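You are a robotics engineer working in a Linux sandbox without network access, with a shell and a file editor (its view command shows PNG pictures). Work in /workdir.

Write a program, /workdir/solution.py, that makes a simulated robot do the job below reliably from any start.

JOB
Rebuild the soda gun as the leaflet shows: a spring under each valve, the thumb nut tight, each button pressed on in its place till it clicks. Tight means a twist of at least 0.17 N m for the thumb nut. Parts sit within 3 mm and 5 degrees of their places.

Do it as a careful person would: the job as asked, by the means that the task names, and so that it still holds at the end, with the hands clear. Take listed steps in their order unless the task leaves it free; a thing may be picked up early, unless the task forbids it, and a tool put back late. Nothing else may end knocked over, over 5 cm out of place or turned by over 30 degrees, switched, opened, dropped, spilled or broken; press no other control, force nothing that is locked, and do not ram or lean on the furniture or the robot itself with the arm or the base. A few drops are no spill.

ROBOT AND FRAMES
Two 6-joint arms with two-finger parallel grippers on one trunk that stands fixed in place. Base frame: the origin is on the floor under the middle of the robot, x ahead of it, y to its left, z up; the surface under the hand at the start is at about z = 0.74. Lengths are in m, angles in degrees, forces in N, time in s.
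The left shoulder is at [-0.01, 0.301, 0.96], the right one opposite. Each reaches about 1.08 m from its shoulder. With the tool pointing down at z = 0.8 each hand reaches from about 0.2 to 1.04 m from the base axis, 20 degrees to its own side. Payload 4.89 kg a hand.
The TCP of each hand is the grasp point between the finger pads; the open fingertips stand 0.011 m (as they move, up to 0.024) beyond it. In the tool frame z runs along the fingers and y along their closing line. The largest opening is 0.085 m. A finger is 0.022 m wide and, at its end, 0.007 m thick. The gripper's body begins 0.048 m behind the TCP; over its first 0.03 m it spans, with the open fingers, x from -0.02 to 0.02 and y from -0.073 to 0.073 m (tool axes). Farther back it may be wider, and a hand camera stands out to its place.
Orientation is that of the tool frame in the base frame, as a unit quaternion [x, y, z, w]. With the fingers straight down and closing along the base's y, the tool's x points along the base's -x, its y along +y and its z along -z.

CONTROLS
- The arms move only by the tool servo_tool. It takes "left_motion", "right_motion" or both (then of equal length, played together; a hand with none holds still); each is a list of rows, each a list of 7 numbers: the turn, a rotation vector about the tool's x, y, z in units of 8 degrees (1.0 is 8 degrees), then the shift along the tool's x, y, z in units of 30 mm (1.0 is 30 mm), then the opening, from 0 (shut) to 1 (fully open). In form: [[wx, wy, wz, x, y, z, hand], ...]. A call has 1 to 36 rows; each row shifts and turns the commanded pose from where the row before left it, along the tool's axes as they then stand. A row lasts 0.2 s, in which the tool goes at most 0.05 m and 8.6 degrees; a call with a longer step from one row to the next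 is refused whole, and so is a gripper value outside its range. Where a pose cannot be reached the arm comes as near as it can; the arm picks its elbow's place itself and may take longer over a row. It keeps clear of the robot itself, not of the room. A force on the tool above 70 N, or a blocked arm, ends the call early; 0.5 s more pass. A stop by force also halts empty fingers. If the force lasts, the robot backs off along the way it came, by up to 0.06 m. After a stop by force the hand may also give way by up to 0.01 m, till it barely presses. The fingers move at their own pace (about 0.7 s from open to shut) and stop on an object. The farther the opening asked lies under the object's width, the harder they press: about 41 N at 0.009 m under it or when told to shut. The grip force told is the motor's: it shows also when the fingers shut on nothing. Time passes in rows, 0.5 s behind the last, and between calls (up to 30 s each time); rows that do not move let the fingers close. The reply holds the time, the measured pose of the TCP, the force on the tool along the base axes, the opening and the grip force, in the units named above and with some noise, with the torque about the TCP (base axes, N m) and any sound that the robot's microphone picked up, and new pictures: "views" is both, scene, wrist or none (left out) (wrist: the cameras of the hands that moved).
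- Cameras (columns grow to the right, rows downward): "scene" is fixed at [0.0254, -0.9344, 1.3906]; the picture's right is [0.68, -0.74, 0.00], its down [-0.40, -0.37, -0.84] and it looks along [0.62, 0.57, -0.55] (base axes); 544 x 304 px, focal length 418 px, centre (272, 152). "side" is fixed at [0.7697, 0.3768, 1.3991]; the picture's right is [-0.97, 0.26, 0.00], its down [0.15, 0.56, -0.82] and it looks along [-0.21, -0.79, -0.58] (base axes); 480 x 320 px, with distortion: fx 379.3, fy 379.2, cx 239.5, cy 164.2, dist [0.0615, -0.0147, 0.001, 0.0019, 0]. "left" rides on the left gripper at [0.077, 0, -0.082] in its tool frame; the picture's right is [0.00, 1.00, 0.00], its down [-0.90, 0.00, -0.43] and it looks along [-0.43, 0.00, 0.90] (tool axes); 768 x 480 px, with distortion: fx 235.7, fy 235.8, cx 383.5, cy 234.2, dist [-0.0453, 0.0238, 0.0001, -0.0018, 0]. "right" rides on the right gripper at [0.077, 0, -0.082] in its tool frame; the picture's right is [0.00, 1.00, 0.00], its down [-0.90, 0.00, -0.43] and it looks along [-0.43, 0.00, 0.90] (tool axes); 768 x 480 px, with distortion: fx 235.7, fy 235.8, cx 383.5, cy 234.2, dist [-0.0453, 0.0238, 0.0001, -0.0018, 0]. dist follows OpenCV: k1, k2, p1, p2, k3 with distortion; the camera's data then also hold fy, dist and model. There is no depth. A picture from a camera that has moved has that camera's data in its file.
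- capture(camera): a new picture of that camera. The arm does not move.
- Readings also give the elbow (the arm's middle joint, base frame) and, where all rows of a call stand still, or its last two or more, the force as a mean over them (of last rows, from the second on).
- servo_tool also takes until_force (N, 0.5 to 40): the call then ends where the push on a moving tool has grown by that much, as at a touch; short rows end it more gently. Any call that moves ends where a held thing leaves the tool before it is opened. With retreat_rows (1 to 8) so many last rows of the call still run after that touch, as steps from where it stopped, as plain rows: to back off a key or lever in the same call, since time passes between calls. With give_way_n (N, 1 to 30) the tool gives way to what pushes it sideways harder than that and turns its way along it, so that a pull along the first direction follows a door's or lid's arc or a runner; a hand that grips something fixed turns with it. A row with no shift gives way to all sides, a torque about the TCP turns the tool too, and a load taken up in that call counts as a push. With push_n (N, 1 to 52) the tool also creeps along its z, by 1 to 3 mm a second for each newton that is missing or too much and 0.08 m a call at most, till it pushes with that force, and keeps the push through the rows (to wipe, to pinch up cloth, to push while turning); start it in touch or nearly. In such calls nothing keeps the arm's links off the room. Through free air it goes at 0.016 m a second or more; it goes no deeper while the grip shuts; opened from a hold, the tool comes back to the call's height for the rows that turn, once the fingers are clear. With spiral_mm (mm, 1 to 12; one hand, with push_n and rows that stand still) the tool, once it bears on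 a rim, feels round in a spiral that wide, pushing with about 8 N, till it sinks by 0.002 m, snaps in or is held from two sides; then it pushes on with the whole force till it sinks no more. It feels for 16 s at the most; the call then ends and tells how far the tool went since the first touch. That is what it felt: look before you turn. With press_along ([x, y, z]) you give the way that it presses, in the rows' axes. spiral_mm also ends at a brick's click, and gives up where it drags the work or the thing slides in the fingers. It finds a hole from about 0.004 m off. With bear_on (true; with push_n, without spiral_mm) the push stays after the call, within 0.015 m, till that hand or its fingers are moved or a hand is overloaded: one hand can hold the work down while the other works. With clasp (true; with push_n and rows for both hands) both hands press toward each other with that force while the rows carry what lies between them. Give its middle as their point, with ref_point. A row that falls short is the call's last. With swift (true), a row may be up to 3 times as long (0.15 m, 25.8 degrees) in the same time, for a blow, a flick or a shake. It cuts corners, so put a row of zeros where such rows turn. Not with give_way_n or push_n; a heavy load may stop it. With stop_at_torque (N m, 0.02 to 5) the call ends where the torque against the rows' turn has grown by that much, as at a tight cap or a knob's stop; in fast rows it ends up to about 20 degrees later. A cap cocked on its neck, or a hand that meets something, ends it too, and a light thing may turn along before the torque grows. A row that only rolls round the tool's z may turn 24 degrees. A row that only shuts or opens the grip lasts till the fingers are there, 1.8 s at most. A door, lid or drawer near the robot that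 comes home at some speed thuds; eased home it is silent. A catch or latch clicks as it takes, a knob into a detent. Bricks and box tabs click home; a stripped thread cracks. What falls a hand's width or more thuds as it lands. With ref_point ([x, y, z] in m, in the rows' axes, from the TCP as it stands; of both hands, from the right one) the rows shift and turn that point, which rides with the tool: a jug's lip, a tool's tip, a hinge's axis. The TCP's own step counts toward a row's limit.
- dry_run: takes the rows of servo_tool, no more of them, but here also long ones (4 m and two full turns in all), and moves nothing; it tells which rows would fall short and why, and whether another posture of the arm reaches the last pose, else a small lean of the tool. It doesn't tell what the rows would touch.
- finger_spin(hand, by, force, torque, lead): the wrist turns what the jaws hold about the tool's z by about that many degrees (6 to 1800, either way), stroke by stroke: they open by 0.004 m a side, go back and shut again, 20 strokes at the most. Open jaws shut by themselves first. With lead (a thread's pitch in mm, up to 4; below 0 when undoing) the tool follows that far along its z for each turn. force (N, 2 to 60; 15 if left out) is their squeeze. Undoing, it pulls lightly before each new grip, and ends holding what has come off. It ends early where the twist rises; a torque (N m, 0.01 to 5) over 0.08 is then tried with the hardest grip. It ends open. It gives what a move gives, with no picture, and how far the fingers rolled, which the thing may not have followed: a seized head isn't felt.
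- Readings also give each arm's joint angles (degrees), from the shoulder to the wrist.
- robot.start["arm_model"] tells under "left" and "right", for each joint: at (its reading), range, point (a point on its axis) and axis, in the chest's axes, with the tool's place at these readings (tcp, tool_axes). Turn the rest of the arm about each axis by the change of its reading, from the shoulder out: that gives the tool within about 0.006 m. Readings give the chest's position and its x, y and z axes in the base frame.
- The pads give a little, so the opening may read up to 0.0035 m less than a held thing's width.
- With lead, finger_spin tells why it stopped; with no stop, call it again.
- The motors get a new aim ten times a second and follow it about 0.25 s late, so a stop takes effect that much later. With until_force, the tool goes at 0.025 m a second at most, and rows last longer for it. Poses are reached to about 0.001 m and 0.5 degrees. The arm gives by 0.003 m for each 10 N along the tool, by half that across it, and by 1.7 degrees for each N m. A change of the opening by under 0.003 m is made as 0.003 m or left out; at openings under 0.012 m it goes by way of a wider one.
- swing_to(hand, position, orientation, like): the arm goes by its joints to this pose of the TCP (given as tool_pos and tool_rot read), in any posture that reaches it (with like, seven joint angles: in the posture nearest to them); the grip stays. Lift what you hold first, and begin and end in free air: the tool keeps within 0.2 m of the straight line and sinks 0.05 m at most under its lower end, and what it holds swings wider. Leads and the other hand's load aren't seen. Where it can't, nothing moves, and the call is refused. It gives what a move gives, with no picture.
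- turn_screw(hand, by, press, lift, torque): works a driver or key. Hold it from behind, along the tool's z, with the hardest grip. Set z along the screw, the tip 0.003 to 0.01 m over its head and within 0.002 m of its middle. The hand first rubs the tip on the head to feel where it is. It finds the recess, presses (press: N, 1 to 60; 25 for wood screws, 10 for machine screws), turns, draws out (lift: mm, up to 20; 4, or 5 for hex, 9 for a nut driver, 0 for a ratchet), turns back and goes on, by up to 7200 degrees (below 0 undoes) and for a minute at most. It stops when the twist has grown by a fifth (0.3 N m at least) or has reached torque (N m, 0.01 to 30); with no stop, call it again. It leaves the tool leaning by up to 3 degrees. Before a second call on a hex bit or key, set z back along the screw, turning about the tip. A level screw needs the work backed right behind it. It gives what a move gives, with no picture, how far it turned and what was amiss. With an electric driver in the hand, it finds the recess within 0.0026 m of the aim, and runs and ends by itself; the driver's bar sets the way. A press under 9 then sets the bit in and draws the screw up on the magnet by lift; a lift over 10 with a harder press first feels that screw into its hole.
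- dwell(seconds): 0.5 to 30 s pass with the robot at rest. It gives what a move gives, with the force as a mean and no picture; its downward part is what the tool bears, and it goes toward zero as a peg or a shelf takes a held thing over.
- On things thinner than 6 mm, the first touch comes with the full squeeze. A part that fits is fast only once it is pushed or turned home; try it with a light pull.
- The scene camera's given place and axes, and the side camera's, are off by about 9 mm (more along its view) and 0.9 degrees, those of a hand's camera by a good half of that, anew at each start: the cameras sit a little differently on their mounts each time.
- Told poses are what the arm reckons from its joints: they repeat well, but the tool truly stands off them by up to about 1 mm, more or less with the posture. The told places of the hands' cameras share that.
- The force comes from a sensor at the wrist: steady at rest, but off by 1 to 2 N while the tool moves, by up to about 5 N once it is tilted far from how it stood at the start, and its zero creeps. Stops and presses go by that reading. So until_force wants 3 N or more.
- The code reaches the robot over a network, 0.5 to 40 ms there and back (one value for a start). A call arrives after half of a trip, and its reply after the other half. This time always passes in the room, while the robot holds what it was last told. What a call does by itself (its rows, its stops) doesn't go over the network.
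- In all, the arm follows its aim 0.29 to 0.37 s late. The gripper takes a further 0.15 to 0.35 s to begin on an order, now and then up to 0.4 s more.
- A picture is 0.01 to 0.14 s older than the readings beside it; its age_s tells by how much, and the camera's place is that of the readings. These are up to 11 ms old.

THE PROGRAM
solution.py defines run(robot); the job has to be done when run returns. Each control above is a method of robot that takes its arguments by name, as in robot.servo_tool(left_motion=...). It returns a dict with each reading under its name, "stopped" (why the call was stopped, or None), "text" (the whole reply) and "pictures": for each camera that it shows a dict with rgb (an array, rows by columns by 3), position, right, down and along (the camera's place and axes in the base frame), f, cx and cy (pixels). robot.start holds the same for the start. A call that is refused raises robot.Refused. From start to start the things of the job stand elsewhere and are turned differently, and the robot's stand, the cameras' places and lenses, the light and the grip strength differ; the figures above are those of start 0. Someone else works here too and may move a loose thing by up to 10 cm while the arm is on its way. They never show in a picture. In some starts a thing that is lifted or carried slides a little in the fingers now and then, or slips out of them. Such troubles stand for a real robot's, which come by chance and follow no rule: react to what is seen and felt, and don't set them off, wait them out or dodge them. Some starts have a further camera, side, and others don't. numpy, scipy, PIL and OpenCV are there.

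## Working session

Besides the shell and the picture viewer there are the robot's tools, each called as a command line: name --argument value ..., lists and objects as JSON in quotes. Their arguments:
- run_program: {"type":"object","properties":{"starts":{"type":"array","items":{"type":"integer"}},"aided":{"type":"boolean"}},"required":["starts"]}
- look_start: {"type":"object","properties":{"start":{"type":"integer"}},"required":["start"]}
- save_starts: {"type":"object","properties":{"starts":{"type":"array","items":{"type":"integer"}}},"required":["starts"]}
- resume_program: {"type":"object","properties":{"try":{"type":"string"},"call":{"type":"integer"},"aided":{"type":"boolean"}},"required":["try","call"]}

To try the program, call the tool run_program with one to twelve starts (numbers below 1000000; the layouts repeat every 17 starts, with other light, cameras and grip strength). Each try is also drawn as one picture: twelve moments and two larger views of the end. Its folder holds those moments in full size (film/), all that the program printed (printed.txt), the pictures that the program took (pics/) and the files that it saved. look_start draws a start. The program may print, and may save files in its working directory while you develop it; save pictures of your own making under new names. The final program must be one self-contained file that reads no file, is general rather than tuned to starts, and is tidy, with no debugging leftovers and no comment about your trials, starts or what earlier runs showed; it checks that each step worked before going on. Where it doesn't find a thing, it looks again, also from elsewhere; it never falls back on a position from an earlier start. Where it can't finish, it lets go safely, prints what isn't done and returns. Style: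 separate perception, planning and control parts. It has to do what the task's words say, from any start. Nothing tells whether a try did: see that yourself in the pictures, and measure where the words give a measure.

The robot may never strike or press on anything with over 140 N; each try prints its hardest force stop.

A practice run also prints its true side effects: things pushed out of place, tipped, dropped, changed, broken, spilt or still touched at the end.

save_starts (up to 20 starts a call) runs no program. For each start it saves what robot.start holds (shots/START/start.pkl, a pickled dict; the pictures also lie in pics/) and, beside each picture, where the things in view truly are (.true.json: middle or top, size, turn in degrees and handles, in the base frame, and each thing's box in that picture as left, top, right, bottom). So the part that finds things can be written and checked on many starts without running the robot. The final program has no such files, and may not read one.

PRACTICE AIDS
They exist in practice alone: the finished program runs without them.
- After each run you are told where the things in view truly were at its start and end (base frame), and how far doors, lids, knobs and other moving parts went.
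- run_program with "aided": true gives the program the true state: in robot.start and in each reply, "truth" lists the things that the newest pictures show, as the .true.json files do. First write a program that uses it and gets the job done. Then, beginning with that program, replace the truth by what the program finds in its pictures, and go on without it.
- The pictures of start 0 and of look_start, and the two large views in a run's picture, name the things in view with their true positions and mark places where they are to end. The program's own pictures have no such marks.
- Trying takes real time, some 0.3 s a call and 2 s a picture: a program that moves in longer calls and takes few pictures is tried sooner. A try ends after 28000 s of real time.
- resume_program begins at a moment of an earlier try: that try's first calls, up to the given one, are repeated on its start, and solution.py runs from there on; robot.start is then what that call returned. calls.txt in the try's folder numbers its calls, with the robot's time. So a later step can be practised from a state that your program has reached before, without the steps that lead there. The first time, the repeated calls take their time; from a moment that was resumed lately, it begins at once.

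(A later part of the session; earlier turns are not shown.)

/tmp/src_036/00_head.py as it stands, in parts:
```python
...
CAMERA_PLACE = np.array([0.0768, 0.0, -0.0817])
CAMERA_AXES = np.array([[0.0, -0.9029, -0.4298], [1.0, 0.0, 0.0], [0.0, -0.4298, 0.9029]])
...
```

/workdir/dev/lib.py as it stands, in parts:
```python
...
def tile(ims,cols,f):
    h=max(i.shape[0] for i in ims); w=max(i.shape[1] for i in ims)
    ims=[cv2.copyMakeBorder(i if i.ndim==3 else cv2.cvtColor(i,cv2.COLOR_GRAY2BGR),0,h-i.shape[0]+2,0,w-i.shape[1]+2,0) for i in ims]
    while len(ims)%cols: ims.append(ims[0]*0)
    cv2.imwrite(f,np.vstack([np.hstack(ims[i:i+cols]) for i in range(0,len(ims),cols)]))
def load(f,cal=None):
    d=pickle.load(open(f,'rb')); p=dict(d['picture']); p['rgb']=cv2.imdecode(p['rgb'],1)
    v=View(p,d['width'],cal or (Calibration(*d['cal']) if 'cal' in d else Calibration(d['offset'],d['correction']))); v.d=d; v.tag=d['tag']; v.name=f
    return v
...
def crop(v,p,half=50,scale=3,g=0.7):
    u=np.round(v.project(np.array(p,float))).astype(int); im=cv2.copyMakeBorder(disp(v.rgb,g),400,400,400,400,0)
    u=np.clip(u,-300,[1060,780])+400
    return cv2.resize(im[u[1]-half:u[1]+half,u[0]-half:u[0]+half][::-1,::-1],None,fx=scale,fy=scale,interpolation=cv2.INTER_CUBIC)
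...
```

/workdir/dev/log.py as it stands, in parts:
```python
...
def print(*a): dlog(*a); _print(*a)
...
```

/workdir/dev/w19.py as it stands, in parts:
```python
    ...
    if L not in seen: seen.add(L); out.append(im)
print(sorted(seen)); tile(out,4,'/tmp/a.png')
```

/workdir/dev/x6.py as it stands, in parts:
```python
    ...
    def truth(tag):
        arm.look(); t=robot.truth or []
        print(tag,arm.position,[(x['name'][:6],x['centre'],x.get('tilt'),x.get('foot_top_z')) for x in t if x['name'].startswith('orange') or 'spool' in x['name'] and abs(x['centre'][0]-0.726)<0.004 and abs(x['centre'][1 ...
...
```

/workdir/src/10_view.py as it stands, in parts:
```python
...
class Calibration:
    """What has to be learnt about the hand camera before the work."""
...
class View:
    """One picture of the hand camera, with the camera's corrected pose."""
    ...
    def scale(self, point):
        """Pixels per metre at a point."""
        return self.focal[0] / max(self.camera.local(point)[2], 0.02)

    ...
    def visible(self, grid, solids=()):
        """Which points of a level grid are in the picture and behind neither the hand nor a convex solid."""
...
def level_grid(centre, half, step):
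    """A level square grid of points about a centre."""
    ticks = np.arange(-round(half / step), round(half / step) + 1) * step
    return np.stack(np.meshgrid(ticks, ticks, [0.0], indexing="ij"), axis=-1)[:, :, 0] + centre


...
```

View /tmp/ends.png

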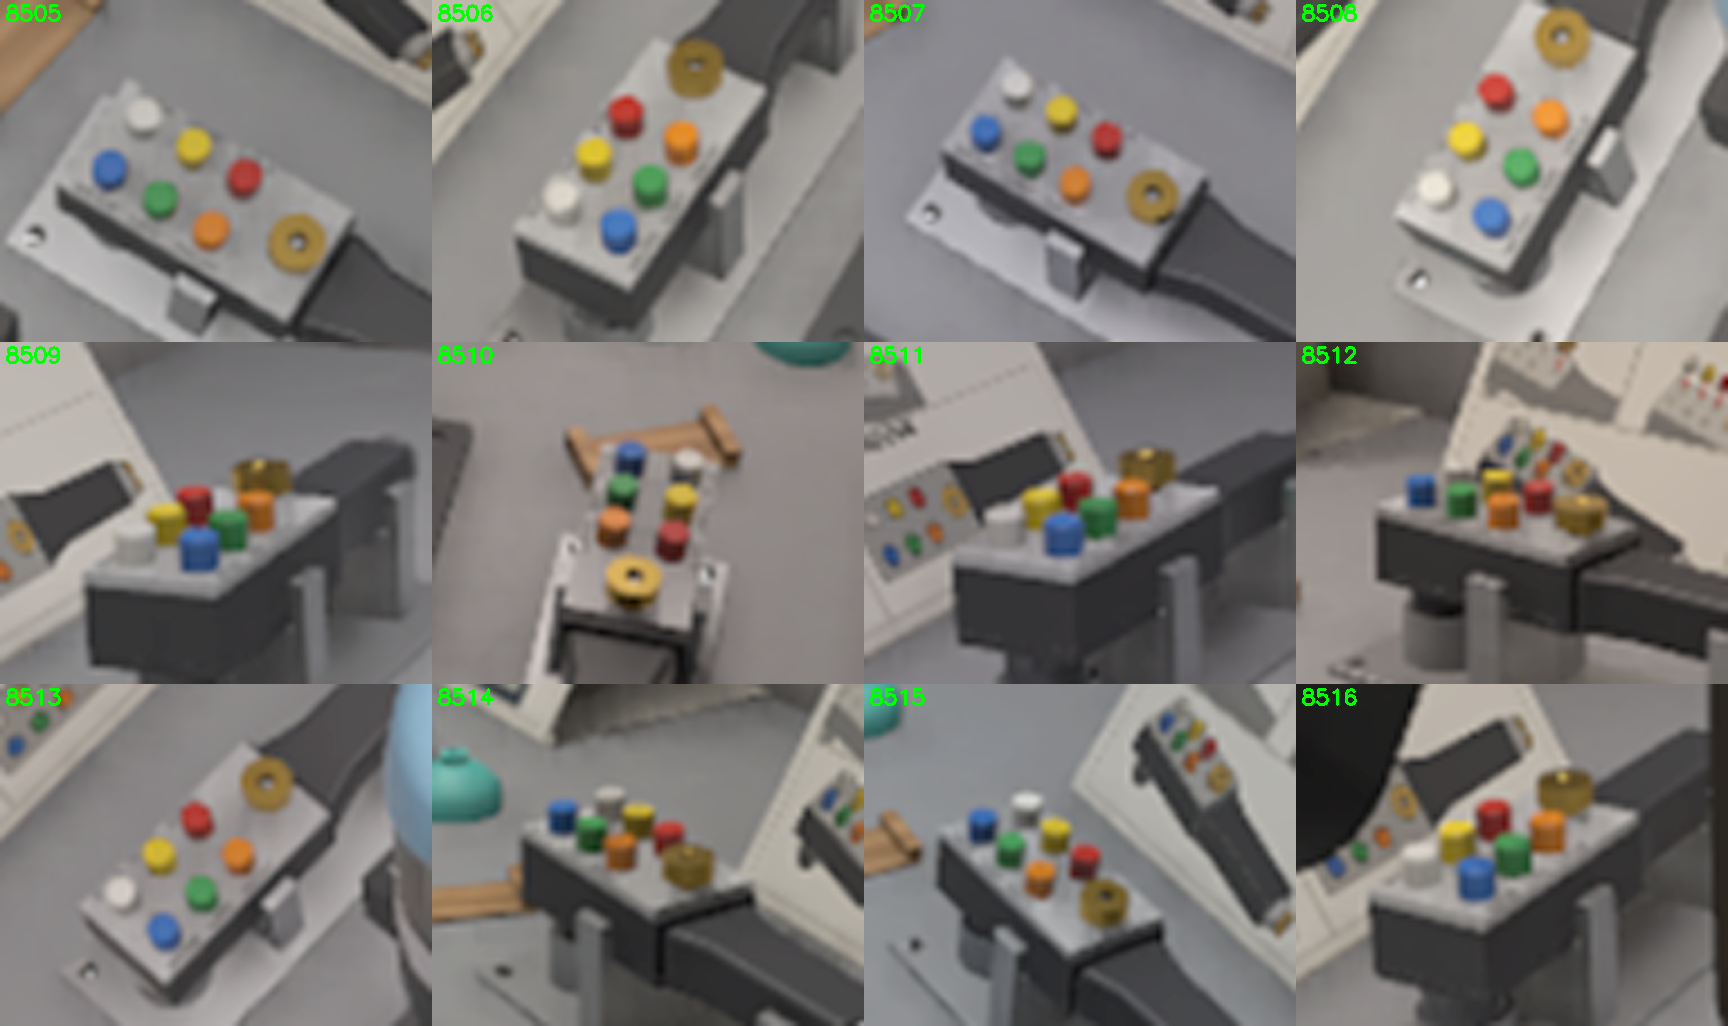

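```bash
cd /workdir; cat > dev/recon.py <<'EOF'
exec(open('/workdir/dev/lib.py').read())
def pics(run):
    out=[]
    for f in sorted(glob.glob(f'/workdir/runs/{run}/pics/*_right.json')):
        d=json.load(open(f)); d['file']=f[:-5]+'.png'; d['n']=int(os.path.basename(f)[:3]); out.append(d)
    return out
def view(d):
    p=dict(d); p['rgb']=cv2.imread(d['file'])[...,::-1]; return View(p,0.05,Calibration())
def tool(d):
    axes=np.array([d['right'],d['down'],d['along']]).T; R=axes@CAMERA_AXES.T
    return np.array(d['position'])-R@CAMERA_PLACE,R
if __name__=='__main__':
  for run in sorted(r for r in os.listdir('/workdir/runs') if r.startswith(sys.argv[1])):
    P=pics(run); s=''; last=None
    for d in P[9:]:
        p,R=tool(d); pitch=np.degrees(np.arccos(min(1,-R[2,2])))
        c='S' if abs(p[2]-0.915)<0.002 and pitch<1.5 else 'g' if d['position'][2]>0.925 else 'i' if pitch<8 else 'r'
        gap=d['n']-last if last else 0; last=d['n']
        s+=(' ' if gap>5 else '')+c+('%d'%d['n'] if gap>5 else '')
    print(run[-4:],s)
EOF
python3 dev/recon.py 036; ls runs/036_start8509/pics | head -30 | tr '\n' ' '
```

```text
8505 SSSSSSSSSSi i64 i77 i89 i102 i114 g126i i142 i155 i167 i180 i192 g204i g213 i221 i242 i260 i278 i296 i314 i332
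8506 SSSSSSSSSSi g66irrrr i91 i104 i116 i127 i140 g151i r166 i179rrrr i200rrrr i221 i233 i245 i257 g269i g277 i285 i306 i324 i342 i360 i377 i395
8507 SSSSSSSSSSi i65 i78 i90 i104 i115 g131i i143i i155rrrr i177rrrr i198rrrr i219rrrr i239 i251 i263 i275 g287i g295 i303 i324 i342 i359 i377rrrr i403 i421
8508 SSSSSSSSSSi i66 i79 i91 i104 i116 g129i i144 i156 i168 i181 i193 g205i g214 i222 i243rrrr i269 i287 i305 i323 i340
8509 SSSSSSSSSSi i65 i77 i91 i104 i116 g128i i144 i156 i169 i181 i193 g205i g214 i222 i243 i261 i279 i297 i315 i333
8510 SSSSSSSSSSi i67 i76 i89 i102 i114 i126SSSSSSSSSSSSSSSirrrr g184i i199 i211 i223 i235 i247 g259i g268 i275 i297 i315 i333 i351 i368 i386
8511 SSSSSSSSSSi i60 i72 i86 i98 i109 i124irrrr g148i i163 i175 i187 i199 i212 g224i g232 i240 i261 i279 i297 i315 i333 i350
8512 SSSSSSSSSSi i65 i77 i91 i103 i115 g127gi i144 i157 i170 i182rrir i205 g217i g226 i233 i255 i273 i291 i309 i327 S338SSSSSSSSSSSSSSiirri i389rrrr i409rrrr i435
8513 SSSSSSSSSSi i66 i78 i91 i104 i117 g129i i144 i156 i170 i182 i195 g209i g217 i225irrrr g247ggggSSSSSSSSSSSSSSSirrrr i321 i339 i358 i370rrrr i398 i415 i433
8514 SSSSSSSSSSi i65 i78 i91 i103 i115 g127i i143 i156 i168 i178 i190 i202 g214i g223 i231rrrr i261 i279 i297 g307gggg S324SSSSSSSSSSSSSSirrrr i375rrrr i395rrrr i415rrrr i441 i458 i476
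8515 SSSSSSSSSSi i64 i76 i90rrrr i113 i125rrrr i149rrrr i171 g182i i196 i208 i220 i232 i244 g256i g265 i272 i294 i312 i330 i347 i365 i372irrrr i401
8516 SSSSSSSSSSi i64 i73 i87 i99 i112SSSSSSSSSSSSSSSirrrr i170 g181i i195 i207 i219 i231 g242gggggi S268SSSSSSSSSSSSSSirrrr i321rrrr g341i g350 i357 i378 S389SSSSSSSSi i425 i443 i461 i478 i496
000_left.json 000_left.png 000_right.json 000_right.png 000_scene.json 000_scene.png 000_side.json 000_side.png 005_right.json 005_right.png 007_right.json 007_right.png 010_right.json 010_right.png 013_right.json 013_right.png 016_right.json 016_right.png 018_right.json 018_right.png 021_right.json 021_right.png 023_right.json 023_right.png 026_right.json 026_right.png 030_right.json 030_right.png 032_right.json 032_right.png 
```

```bash
cd /workdir; cat > dev/recon2.py <<'EOF'
__name__='x'; exec(open('/workdir/dev/recon.py').read())
def panel(d,label,half=0.06,z=None):
    v=view(d); z=z or (0.83 if d['position'][2]>0.925 else 0.748)
    a=np.array(d['along']); c=np.array(d['position']); p,R=tool(d)
    pitch=np.degrees(np.arccos(min(1,-R[2,2])))
    ray=R@np.array([-np.sin(np.radians(6)),0,np.cos(np.radians(6))]); q=c+ray*(z-c[2])/ray[2]
    im=cv2.resize(crop(v,q,95,1),(230,230),interpolation=cv2.INTER_CUBIC); cv2.putText(im,label,(3,14),0,0.45,(0,255,0),1); return im
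ims=[]
for a in sys.argv[1:]:
    s,ns=a.split(':'); P={d['n']:d for d in pics('036_start'+s)}
    for n in ns.split(','):
        k=min(P,key=lambda k:abs(k-int(n))); ims.append(panel(P[k],'%s #%d'%(s,k)))
tile(ims,8,'/tmp/a.png')
EOF
python3 - <<'EOF'
import sys; sys.argv=['x']
__name__='x'; exec(open('/workdir/dev/recon.py').read())
for s in ('8506','8507','8510','8511','8512','8513','8514','8515','8516','8508'):
    out=[]
    for d in pics('036_start'+s)[19:]:
        p,R=tool(d); pitch=np.degrees(np.arccos(min(1,-R[2,2])))
        if abs(p[2]-0.915)<0.002 and pitch<1.5: continue
        c=d['position']; out.append('%d(%.2f,%.2f%s)'%(d['n'],c[0],c[1],'g' if c[2]>0.925 else '' if pitch<8 else 'r'))
    print(s,' '.join(out))
EOF
```

```text
8506 51(0.92,-0.05) 66(0.84,0.08g) 69(0.58,-0.26) 71(0.66,-0.22r) 73(0.58,-0.17r) 76(0.49,-0.26r) 78(0.58,-0.35r) 91(0.67,-0.43) 104(0.62,-0.17) 116(0.74,-0.24) 127(0.73,-0.04) 140(0.90,-0.14) 151(0.84,-0.21g) 154(0.97,-0.05) 166(0.91,-0.05r) 179(0.58,-0.22) 181(0.66,-0.18r) 183(0.58,-0.13r) 185(0.49,-0.22r) 187(0.58,-0.31r) 200(0.56,-0.12) 202(0.65,-0.12r) 204(0.56,-0.03r) 207(0.48,-0.12r) 209(0.56,-0.21r) 221(0.85,-0.59) 233(0.77,-0.02) 245(0.93,-0.30) 257(0.64,-0.38) 269(0.84,-0.21g) 271(0.82,-0.08) 277(0.84,-0.16g) 285(0.58,-0.45) 306(0.63,-0.45) 324(0.79,-0.17) 342(0.76,-0.37) 360(0.75,-0.45) 377(0.52,-0.48) 395(0.79,-0.48)
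8507 51(0.59,-0.08) 65(0.69,-0.49) 78(0.76,-0.30) 90(0.91,-0.24) 104(0.93,-0.28) 115(0.91,-0.20) 131(0.84,-0.21g) 133(0.62,-0.48) 143(0.62,-0.48) 145(0.64,-0.57) 155(0.64,-0.57) 158(0.72,-0.56r) 160(0.64,-0.48r) 162(0.55,-0.56r) 164(0.64,-0.65r) 177(0.54,-0.22) 179(0.57,-0.14r) 181(0.46,-0.19r) 183(0.51,-0.30r) 185(0.62,-0.25r) 198(0.54,-0.22) 200(0.61,-0.18r) 202(0.54,-0.13r) 204(0.45,-0.22r) 206(0.54,-0.30r) 219(0.69,-0.48) 221(0.78,-0.48r) 223(0.69,-0.39r) 225(0.61,-0.48r) 227(0.69,-0.57r) 239(0.76,-0.11) 251(0.80,-0.65) 263(0.73,-0.01) 275(0.90,-0.14) 287(0.84,-0.21g) 289(0.85,-0.04) 295(0.84,-0.16g) 303(0.82,-0.53) 324(0.73,-0.45) 342(0.92,-0.43) 359(0.58,-0.12) 377(0.60,-0.57) 379(0.68,-0.57r) 381(0.60,-0.48r) 383(0.51,-0.57r) 386(0.60,-0.66r) 403(0.86,-0.49) 421(0.93,-0.56)
8510 52(0.38,-0.29) 67(0.41,-0.23) 76(0.51,-0.49) 89(0.53,-0.05) 102(0.46,-0.36) 114(0.77,-0.09) 126(0.41,-0.22) 164(0.37,-0.16) 166(0.46,-0.16r) 169(0.37,-0.07r) 171(0.29,-0.16r) 173(0.37,-0.24r) 184(0.69,-0.26g) 187(0.54,-0.45) 199(0.54,-0.57) 211(0.62,-0.38) 223(0.75,-0.25) 235(0.77,-0.20) 247(0.78,-0.05) 259(0.69,-0.26g) 261(0.67,-0.13) 268(0.69,-0.20g) 275(0.78,-0.51) 297(0.61,-0.32) 315(0.61,-0.27) 333(0.61,-0.63) 351(0.61,-0.20) 368(0.49,-0.45) 386(0.59,-0.50)
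8511 51(0.43,-0.25) 60(0.51,-0.33) 72(0.66,-0.17) 86(0.62,0.04) 98(0.67,0.00) 109(0.48,-0.03) 124(0.43,-0.25) 126(0.38,-0.20) 128(0.45,-0.16r) 131(0.38,-0.11r) 133(0.29,-0.20r) 135(0.38,-0.29r) 148(0.74,-0.16g) 150(0.51,-0.37) 163(0.50,-0.14) 175(0.64,-0.51) 187(0.66,-0.32) 199(0.66,-0.28) 212(0.56,0.01) 224(0.74,-0.16g) 226(0.75,0.02) 232(0.74,-0.10g) 240(0.62,-0.43) 261(0.66,-0.12) 279(0.60,-0.35) 297(0.83,-0.25) 315(0.83,-0.16) 333(0.49,-0.46) 350(0.58,-0.43)
8512 52(0.51,-0.39) 65(0.55,-0.09) 77(0.51,-0.08) 91(0.67,-0.36) 103(0.78,-0.42) 115(0.50,-0.33) 127(0.79,-0.16g) 129(0.80,-0.12g) 132(0.71,-0.31) 144(0.73,-0.07) 157(0.85,-0.25) 170(0.80,-0.07) 182(0.86,-0.21) 185(0.93,-0.17r) 187(0.86,-0.13r) 189(0.83,-0.21) 191(0.86,-0.30r) 205(0.85,-0.09) 217(0.79,-0.16g) 219(0.75,-0.01) 226(0.79,-0.11g) 233(0.72,-0.43) 255(0.60,-0.34) 273(0.71,-0.23) 291(0.61,-0.52) 309(0.50,-0.28) 327(0.87,-0.43) 369(0.96,-0.54) 371(0.99,-0.50) 374(0.89,-0.49r) 376(0.91,-0.61r) 378(1.00,-0.57) 389(0.49,-0.17) 391(0.53,-0.10r) 393(0.41,-0.12r) 396(0.44,-0.24r) 398(0.56,-0.22r) 409(0.49,-0.17) 411(0.55,-0.17r) 414(0.49,-0.08r) 416(0.40,-0.17r) 418(0.49,-0.25r) 435(0.65,-0.41)
8513 53(0.62,-0.27) 66(0.68,-0.58) 78(0.78,-0.57) 91(0.81,-0.31) 104(0.82,-0.48) 117(0.81,-0.15) 129(0.89,-0.31g) 131(0.73,-0.51) 144(0.77,-0.49) 156(0.76,-0.68) 170(0.79,-0.10) 182(0.97,-0.43) 195(0.97,-0.40) 209(0.89,-0.31g) 211(0.88,-0.17) 217(0.89,-0.26g) 225(0.86,-0.58) 227(0.87,-0.66) 229(0.95,-0.66r) 232(0.87,-0.57r) 234(0.78,-0.66r) 236(0.87,-0.75r) 247(0.89,-0.31g) 249(0.93,-0.28g) 251(0.83,-0.27g) 253(0.83,-0.39g) 255(0.93,-0.37g) 290(0.87,-0.56) 293(0.92,-0.56r) 295(0.83,-0.48r) 297(0.83,-0.56r) 299(0.87,-0.66r) 321(0.61,-0.43) 339(0.97,-0.36) 358(0.97,-0.25) 370(0.59,-0.32) 372(0.66,-0.27r) 375(0.59,-0.23r) 377(0.50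,-0.32r) 379(0.59,-0.41r) 398(0.94,-0.56) 415(0.69,-0.51) 433(0.66,-0.40)
8514 52(0.43,-0.37) 65(0.46,-0.44) 78(0.52,-0.27) 91(0.57,-0.50) 103(0.57,-0.64) 115(0.83,-0.32) 127(0.74,-0.31g) 130(0.46,-0.21) 143(0.61,-0.47) 156(0.66,-0.49) 168(0.61,-0.15) 178(0.61,-0.15) 190(0.86,-0.16) 202(0.88,-0.19) 214(0.74,-0.31g) 216(0.71,-0.17) 223(0.74,-0.26g) 231(0.51,-0.51) 233(0.59,-0.51r) 235(0.51,-0.43r) 237(0.42,-0.51r) 239(0.51,-0.60r) 261(0.49,-0.40) 279(0.48,-0.25) 297(0.66,-0.28) 307(0.74,-0.31g) 309(0.78,-0.29g) 312(0.68,-0.27g) 314(0.68,-0.39g) 316(0.78,-0.37g) 355(0.72,-0.20) 357(0.80,-0.16r) 359(0.73,-0.12r) 361(0.64,-0.21r) 363(0.72,-0.27r) 375(0.60,-0.54) 377(0.68,-0.54r) 379(0.60,-0.45r) 381(0.51,-0.54r) 383(0.60,-0.63r) 395(0.60,-0.54) 397(0.60,-0.46r) 399(0.51,-0.54r) 401(0.59,-0.63r) 403(0.68,-0.55r) 415(0.60,-0.54) 417(0.68,-0.54r) 419(0.60,-0.45r) 421(0.51,-0.54r) 423(0.60,-0.63r) 441(0.51,-0.20) 458(0.83,-0.54) 476(0.67,-0.65)
8515 51(0.47,-0.15) 64(0.51,0.01) 76(0.61,0.00) 90(0.80,-0.30) 92(0.88,-0.26r) 95(0.81,-0.20r) 97(0.76,-0.31r) 99(0.80,-0.39r) 113(0.82,-0.19) 125(0.44,-0.21) 127(0.44,-0.12r) 129(0.35,-0.20r) 131(0.43,-0.29r) 134(0.48,-0.21r) 149(0.44,-0.21) 151(0.52,-0.16r) 153(0.44,-0.12r) 156(0.35,-0.21r) 158(0.44,-0.29r) 171(0.84,-0.01) 182(0.74,-0.16g) 184(0.49,-0.31) 196(0.47,-0.10) 208(0.61,-0.40) 220(0.67,-0.35) 232(0.66,-0.17) 244(0.55,0.02) 256(0.74,-0.16g) 258(0.69,-0.02) 265(0.74,-0.11g) 272(0.55,-0.38) 294(0.83,-0.46) 312(0.54,-0.49) 330(0.56,-0.33) 347(0.80,-0.51) 365(0.64,-0.35) 372(0.64,-0.34) 375(0.66,-0.30) 377(0.71,-0.26r) 379(0.66,-0.21r) 381(0.57,-0.30r) 383(0.66,-0.38r) 401(0.45,-0.31)
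8516 51(0.69,-0.44) 64(0.62,0.00) 73(0.78,-0.27) 87(0.67,0.01) 99(0.92,-0.21) 112(0.62,0.00) 149(0.55,-0.02) 151(0.64,-0.02r) 154(0.55,0.06r) 156(0.47,-0.02r) 158(0.55,-0.11r) 170(0.77,-0.11) 181(0.84,-0.16g) 183(0.60,-0.27) 195(0.64,-0.37) 207(0.61,-0.15) 219(0.68,-0.31) 231(0.77,-0.15) 242(0.84,-0.16g) 244(0.84,-0.16g) 246(0.88,-0.13g) 248(0.78,-0.12g) 250(0.78,-0.24g) 253(0.90,-0.24g) 255(0.90,-0.08) 300(0.75,-0.18) 302(0.81,-0.15r) 304(0.72,-0.10r) 306(0.66,-0.22r) 308(0.78,-0.24r) 321(0.54,-0.17) 323(0.61,-0.12r) 325(0.54,-0.08r) 327(0.45,-0.17r) 329(0.54,-0.25r) 341(0.84,-0.16g) 343(0.80,0.00) 350(0.84,-0.11g) 357(0.78,-0.44) 378(0.87,-0.42) 408(0.87,-0.42) 425(0.68,-0.38) 443(0.91,-0.16) 461(0.76,-0.32) 478(0.91,-0.25) 496(0.68,-0.50)
8508 53(0.69,-0.39) 66(0.59,0.01) 79(0.71,-0.18) 91(0.62,-0.01) 104(0.72,-0.08) 116(0.54,-0.32) 129(0.79,-0.16g) 131(0.53,-0.36) 144(0.55,-0.15) 156(0.65,-0.40) 168(0.86,-0.12) 181(0.89,-0.19) 193(0.52,-0.28) 205(0.79,-0.16g) 207(0.76,-0.02) 214(0.79,-0.11g) 222(0.75,-0.54) 243(0.51,-0.15) 245(0.62,-0.15r) 247(0.51,-0.07r) 250(0.43,-0.15r) 252(0.51,-0.24r) 269(0.86,-0.28) 287(0.83,-0.42) 305(0.88,-0.23) 323(0.67,-0.52) 340(0.70,-0.34)
```

```bash
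cd /workdir; python3 dev/recon2.py 8506:66,69,154,166,179,200,271,277 8507:133,143,145,155,177,198,219,377 8510:52,67,76,114,126,164,184,259 8511:51,60,124,126,148,224,226,232 8512:127,129,182,327,369,389,409,435 8513:225,227,247,249,290,293,370,433 8514:168,178,231,297,307,355,375,415 8515:90,113,125,149,365,372,375,401 8516:64,112,149,242,300,321,378,408
```

```text
(no output)
```

View /tmp/a.png

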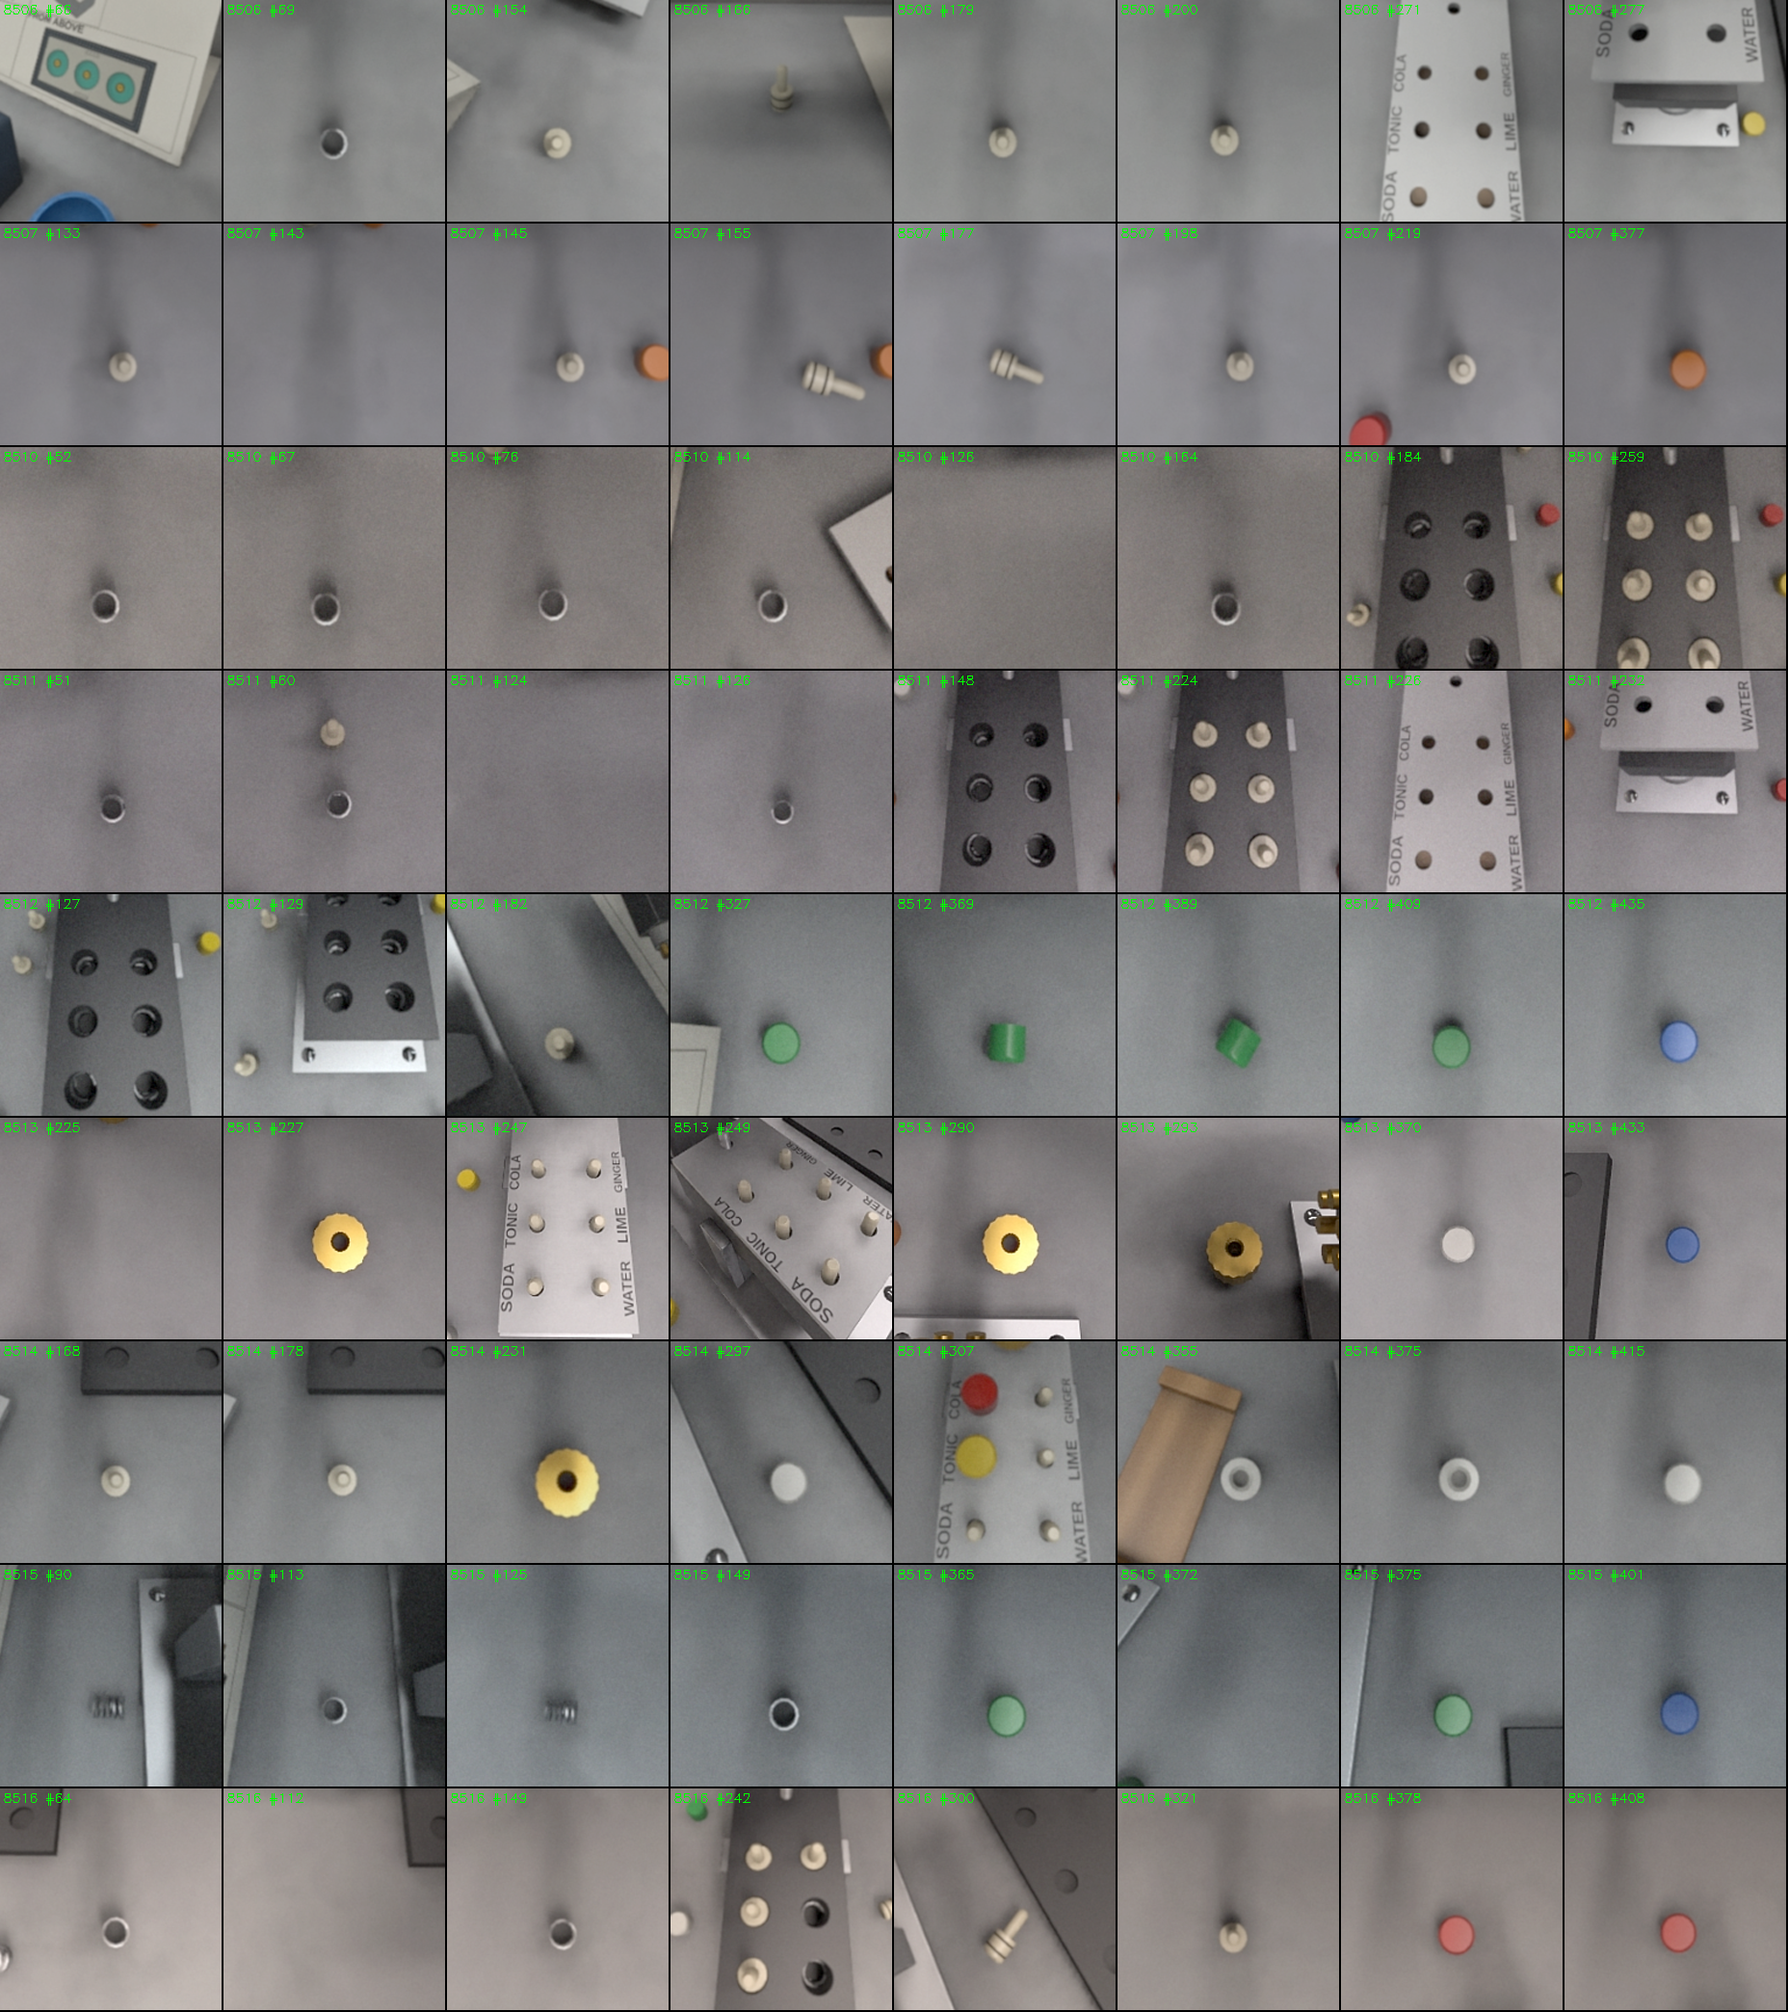

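```bash
cd /workdir; cat > /tmp/r3.py <<'EOF'
__name__='x'; exec(open('/workdir/dev/recon.py').read())
G={'8505':(.79,-.218,126,204),'8506':(.84,-.219,151,269),'8507':(.841,-.218,131,287),'8508':(.79,-.168,129,205),'8509':(.74,-.318,128,205),'8510':(.69,-.269,184,259),'8511':(.74,-.168,148,224),'8512':(.79,-.169,127,217),'8513':(.89,-.319,129,209),'8514':(.74,-.319,127,214),'8515':(.74,-.168,182,256),'8516':(.84,-.169,181,341)}
ims=[]
for s,(x,y,a,b) in G.items():
    P={d['n']:d for d in pics('036_start'+s)}
    for n in (a,b):
        im=cv2.resize(crop(view(P[n]),[x,y,0.825],80,1,0.55),(230,230),interpolation=cv2.INTER_CUBIC); cv2.putText(im,'%s #%d'%(s,n),(3,14),0,0.45,(0,255,0),1); ims.append(im)
P=pics('036_start8515'); q=np.array([0.80,-0.30,0.747]); k=0
for d in P:
    if d['n']>90: break
    v=view(d)
    if v.visible(level_grid(q,0.004,0.004)).all() and np.linalg.norm(v.camera.p-q)<0.47:
        im=cv2.resize(crop(v,q,int(0.06*v.scale(q))+4,1,0.55),(230,230),interpolation=cv2.INTER_CUBIC); cv2.putText(im,'8515 #%d'%d['n'],(3,14),0,0.45,(0,255,255),1); ims.append(im)
tile(ims,8,'/tmp/a.png')
for t in truth(15):
    if 'spring' in t['name']: print(t['name'],t['centre'],t.get('tilt'))
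EOF
python3 /tmp/r3.py
```

```text
valve spring [0.472, -0.157, 0.748] 0
valve spring [0.507, 0.013, 0.748] 0
valve spring [0.609, 0.003, 0.748] 0
valve spring [0.819, -0.192, 0.748] 0
valve spring [0.836, -0.009, 0.748] 0
```

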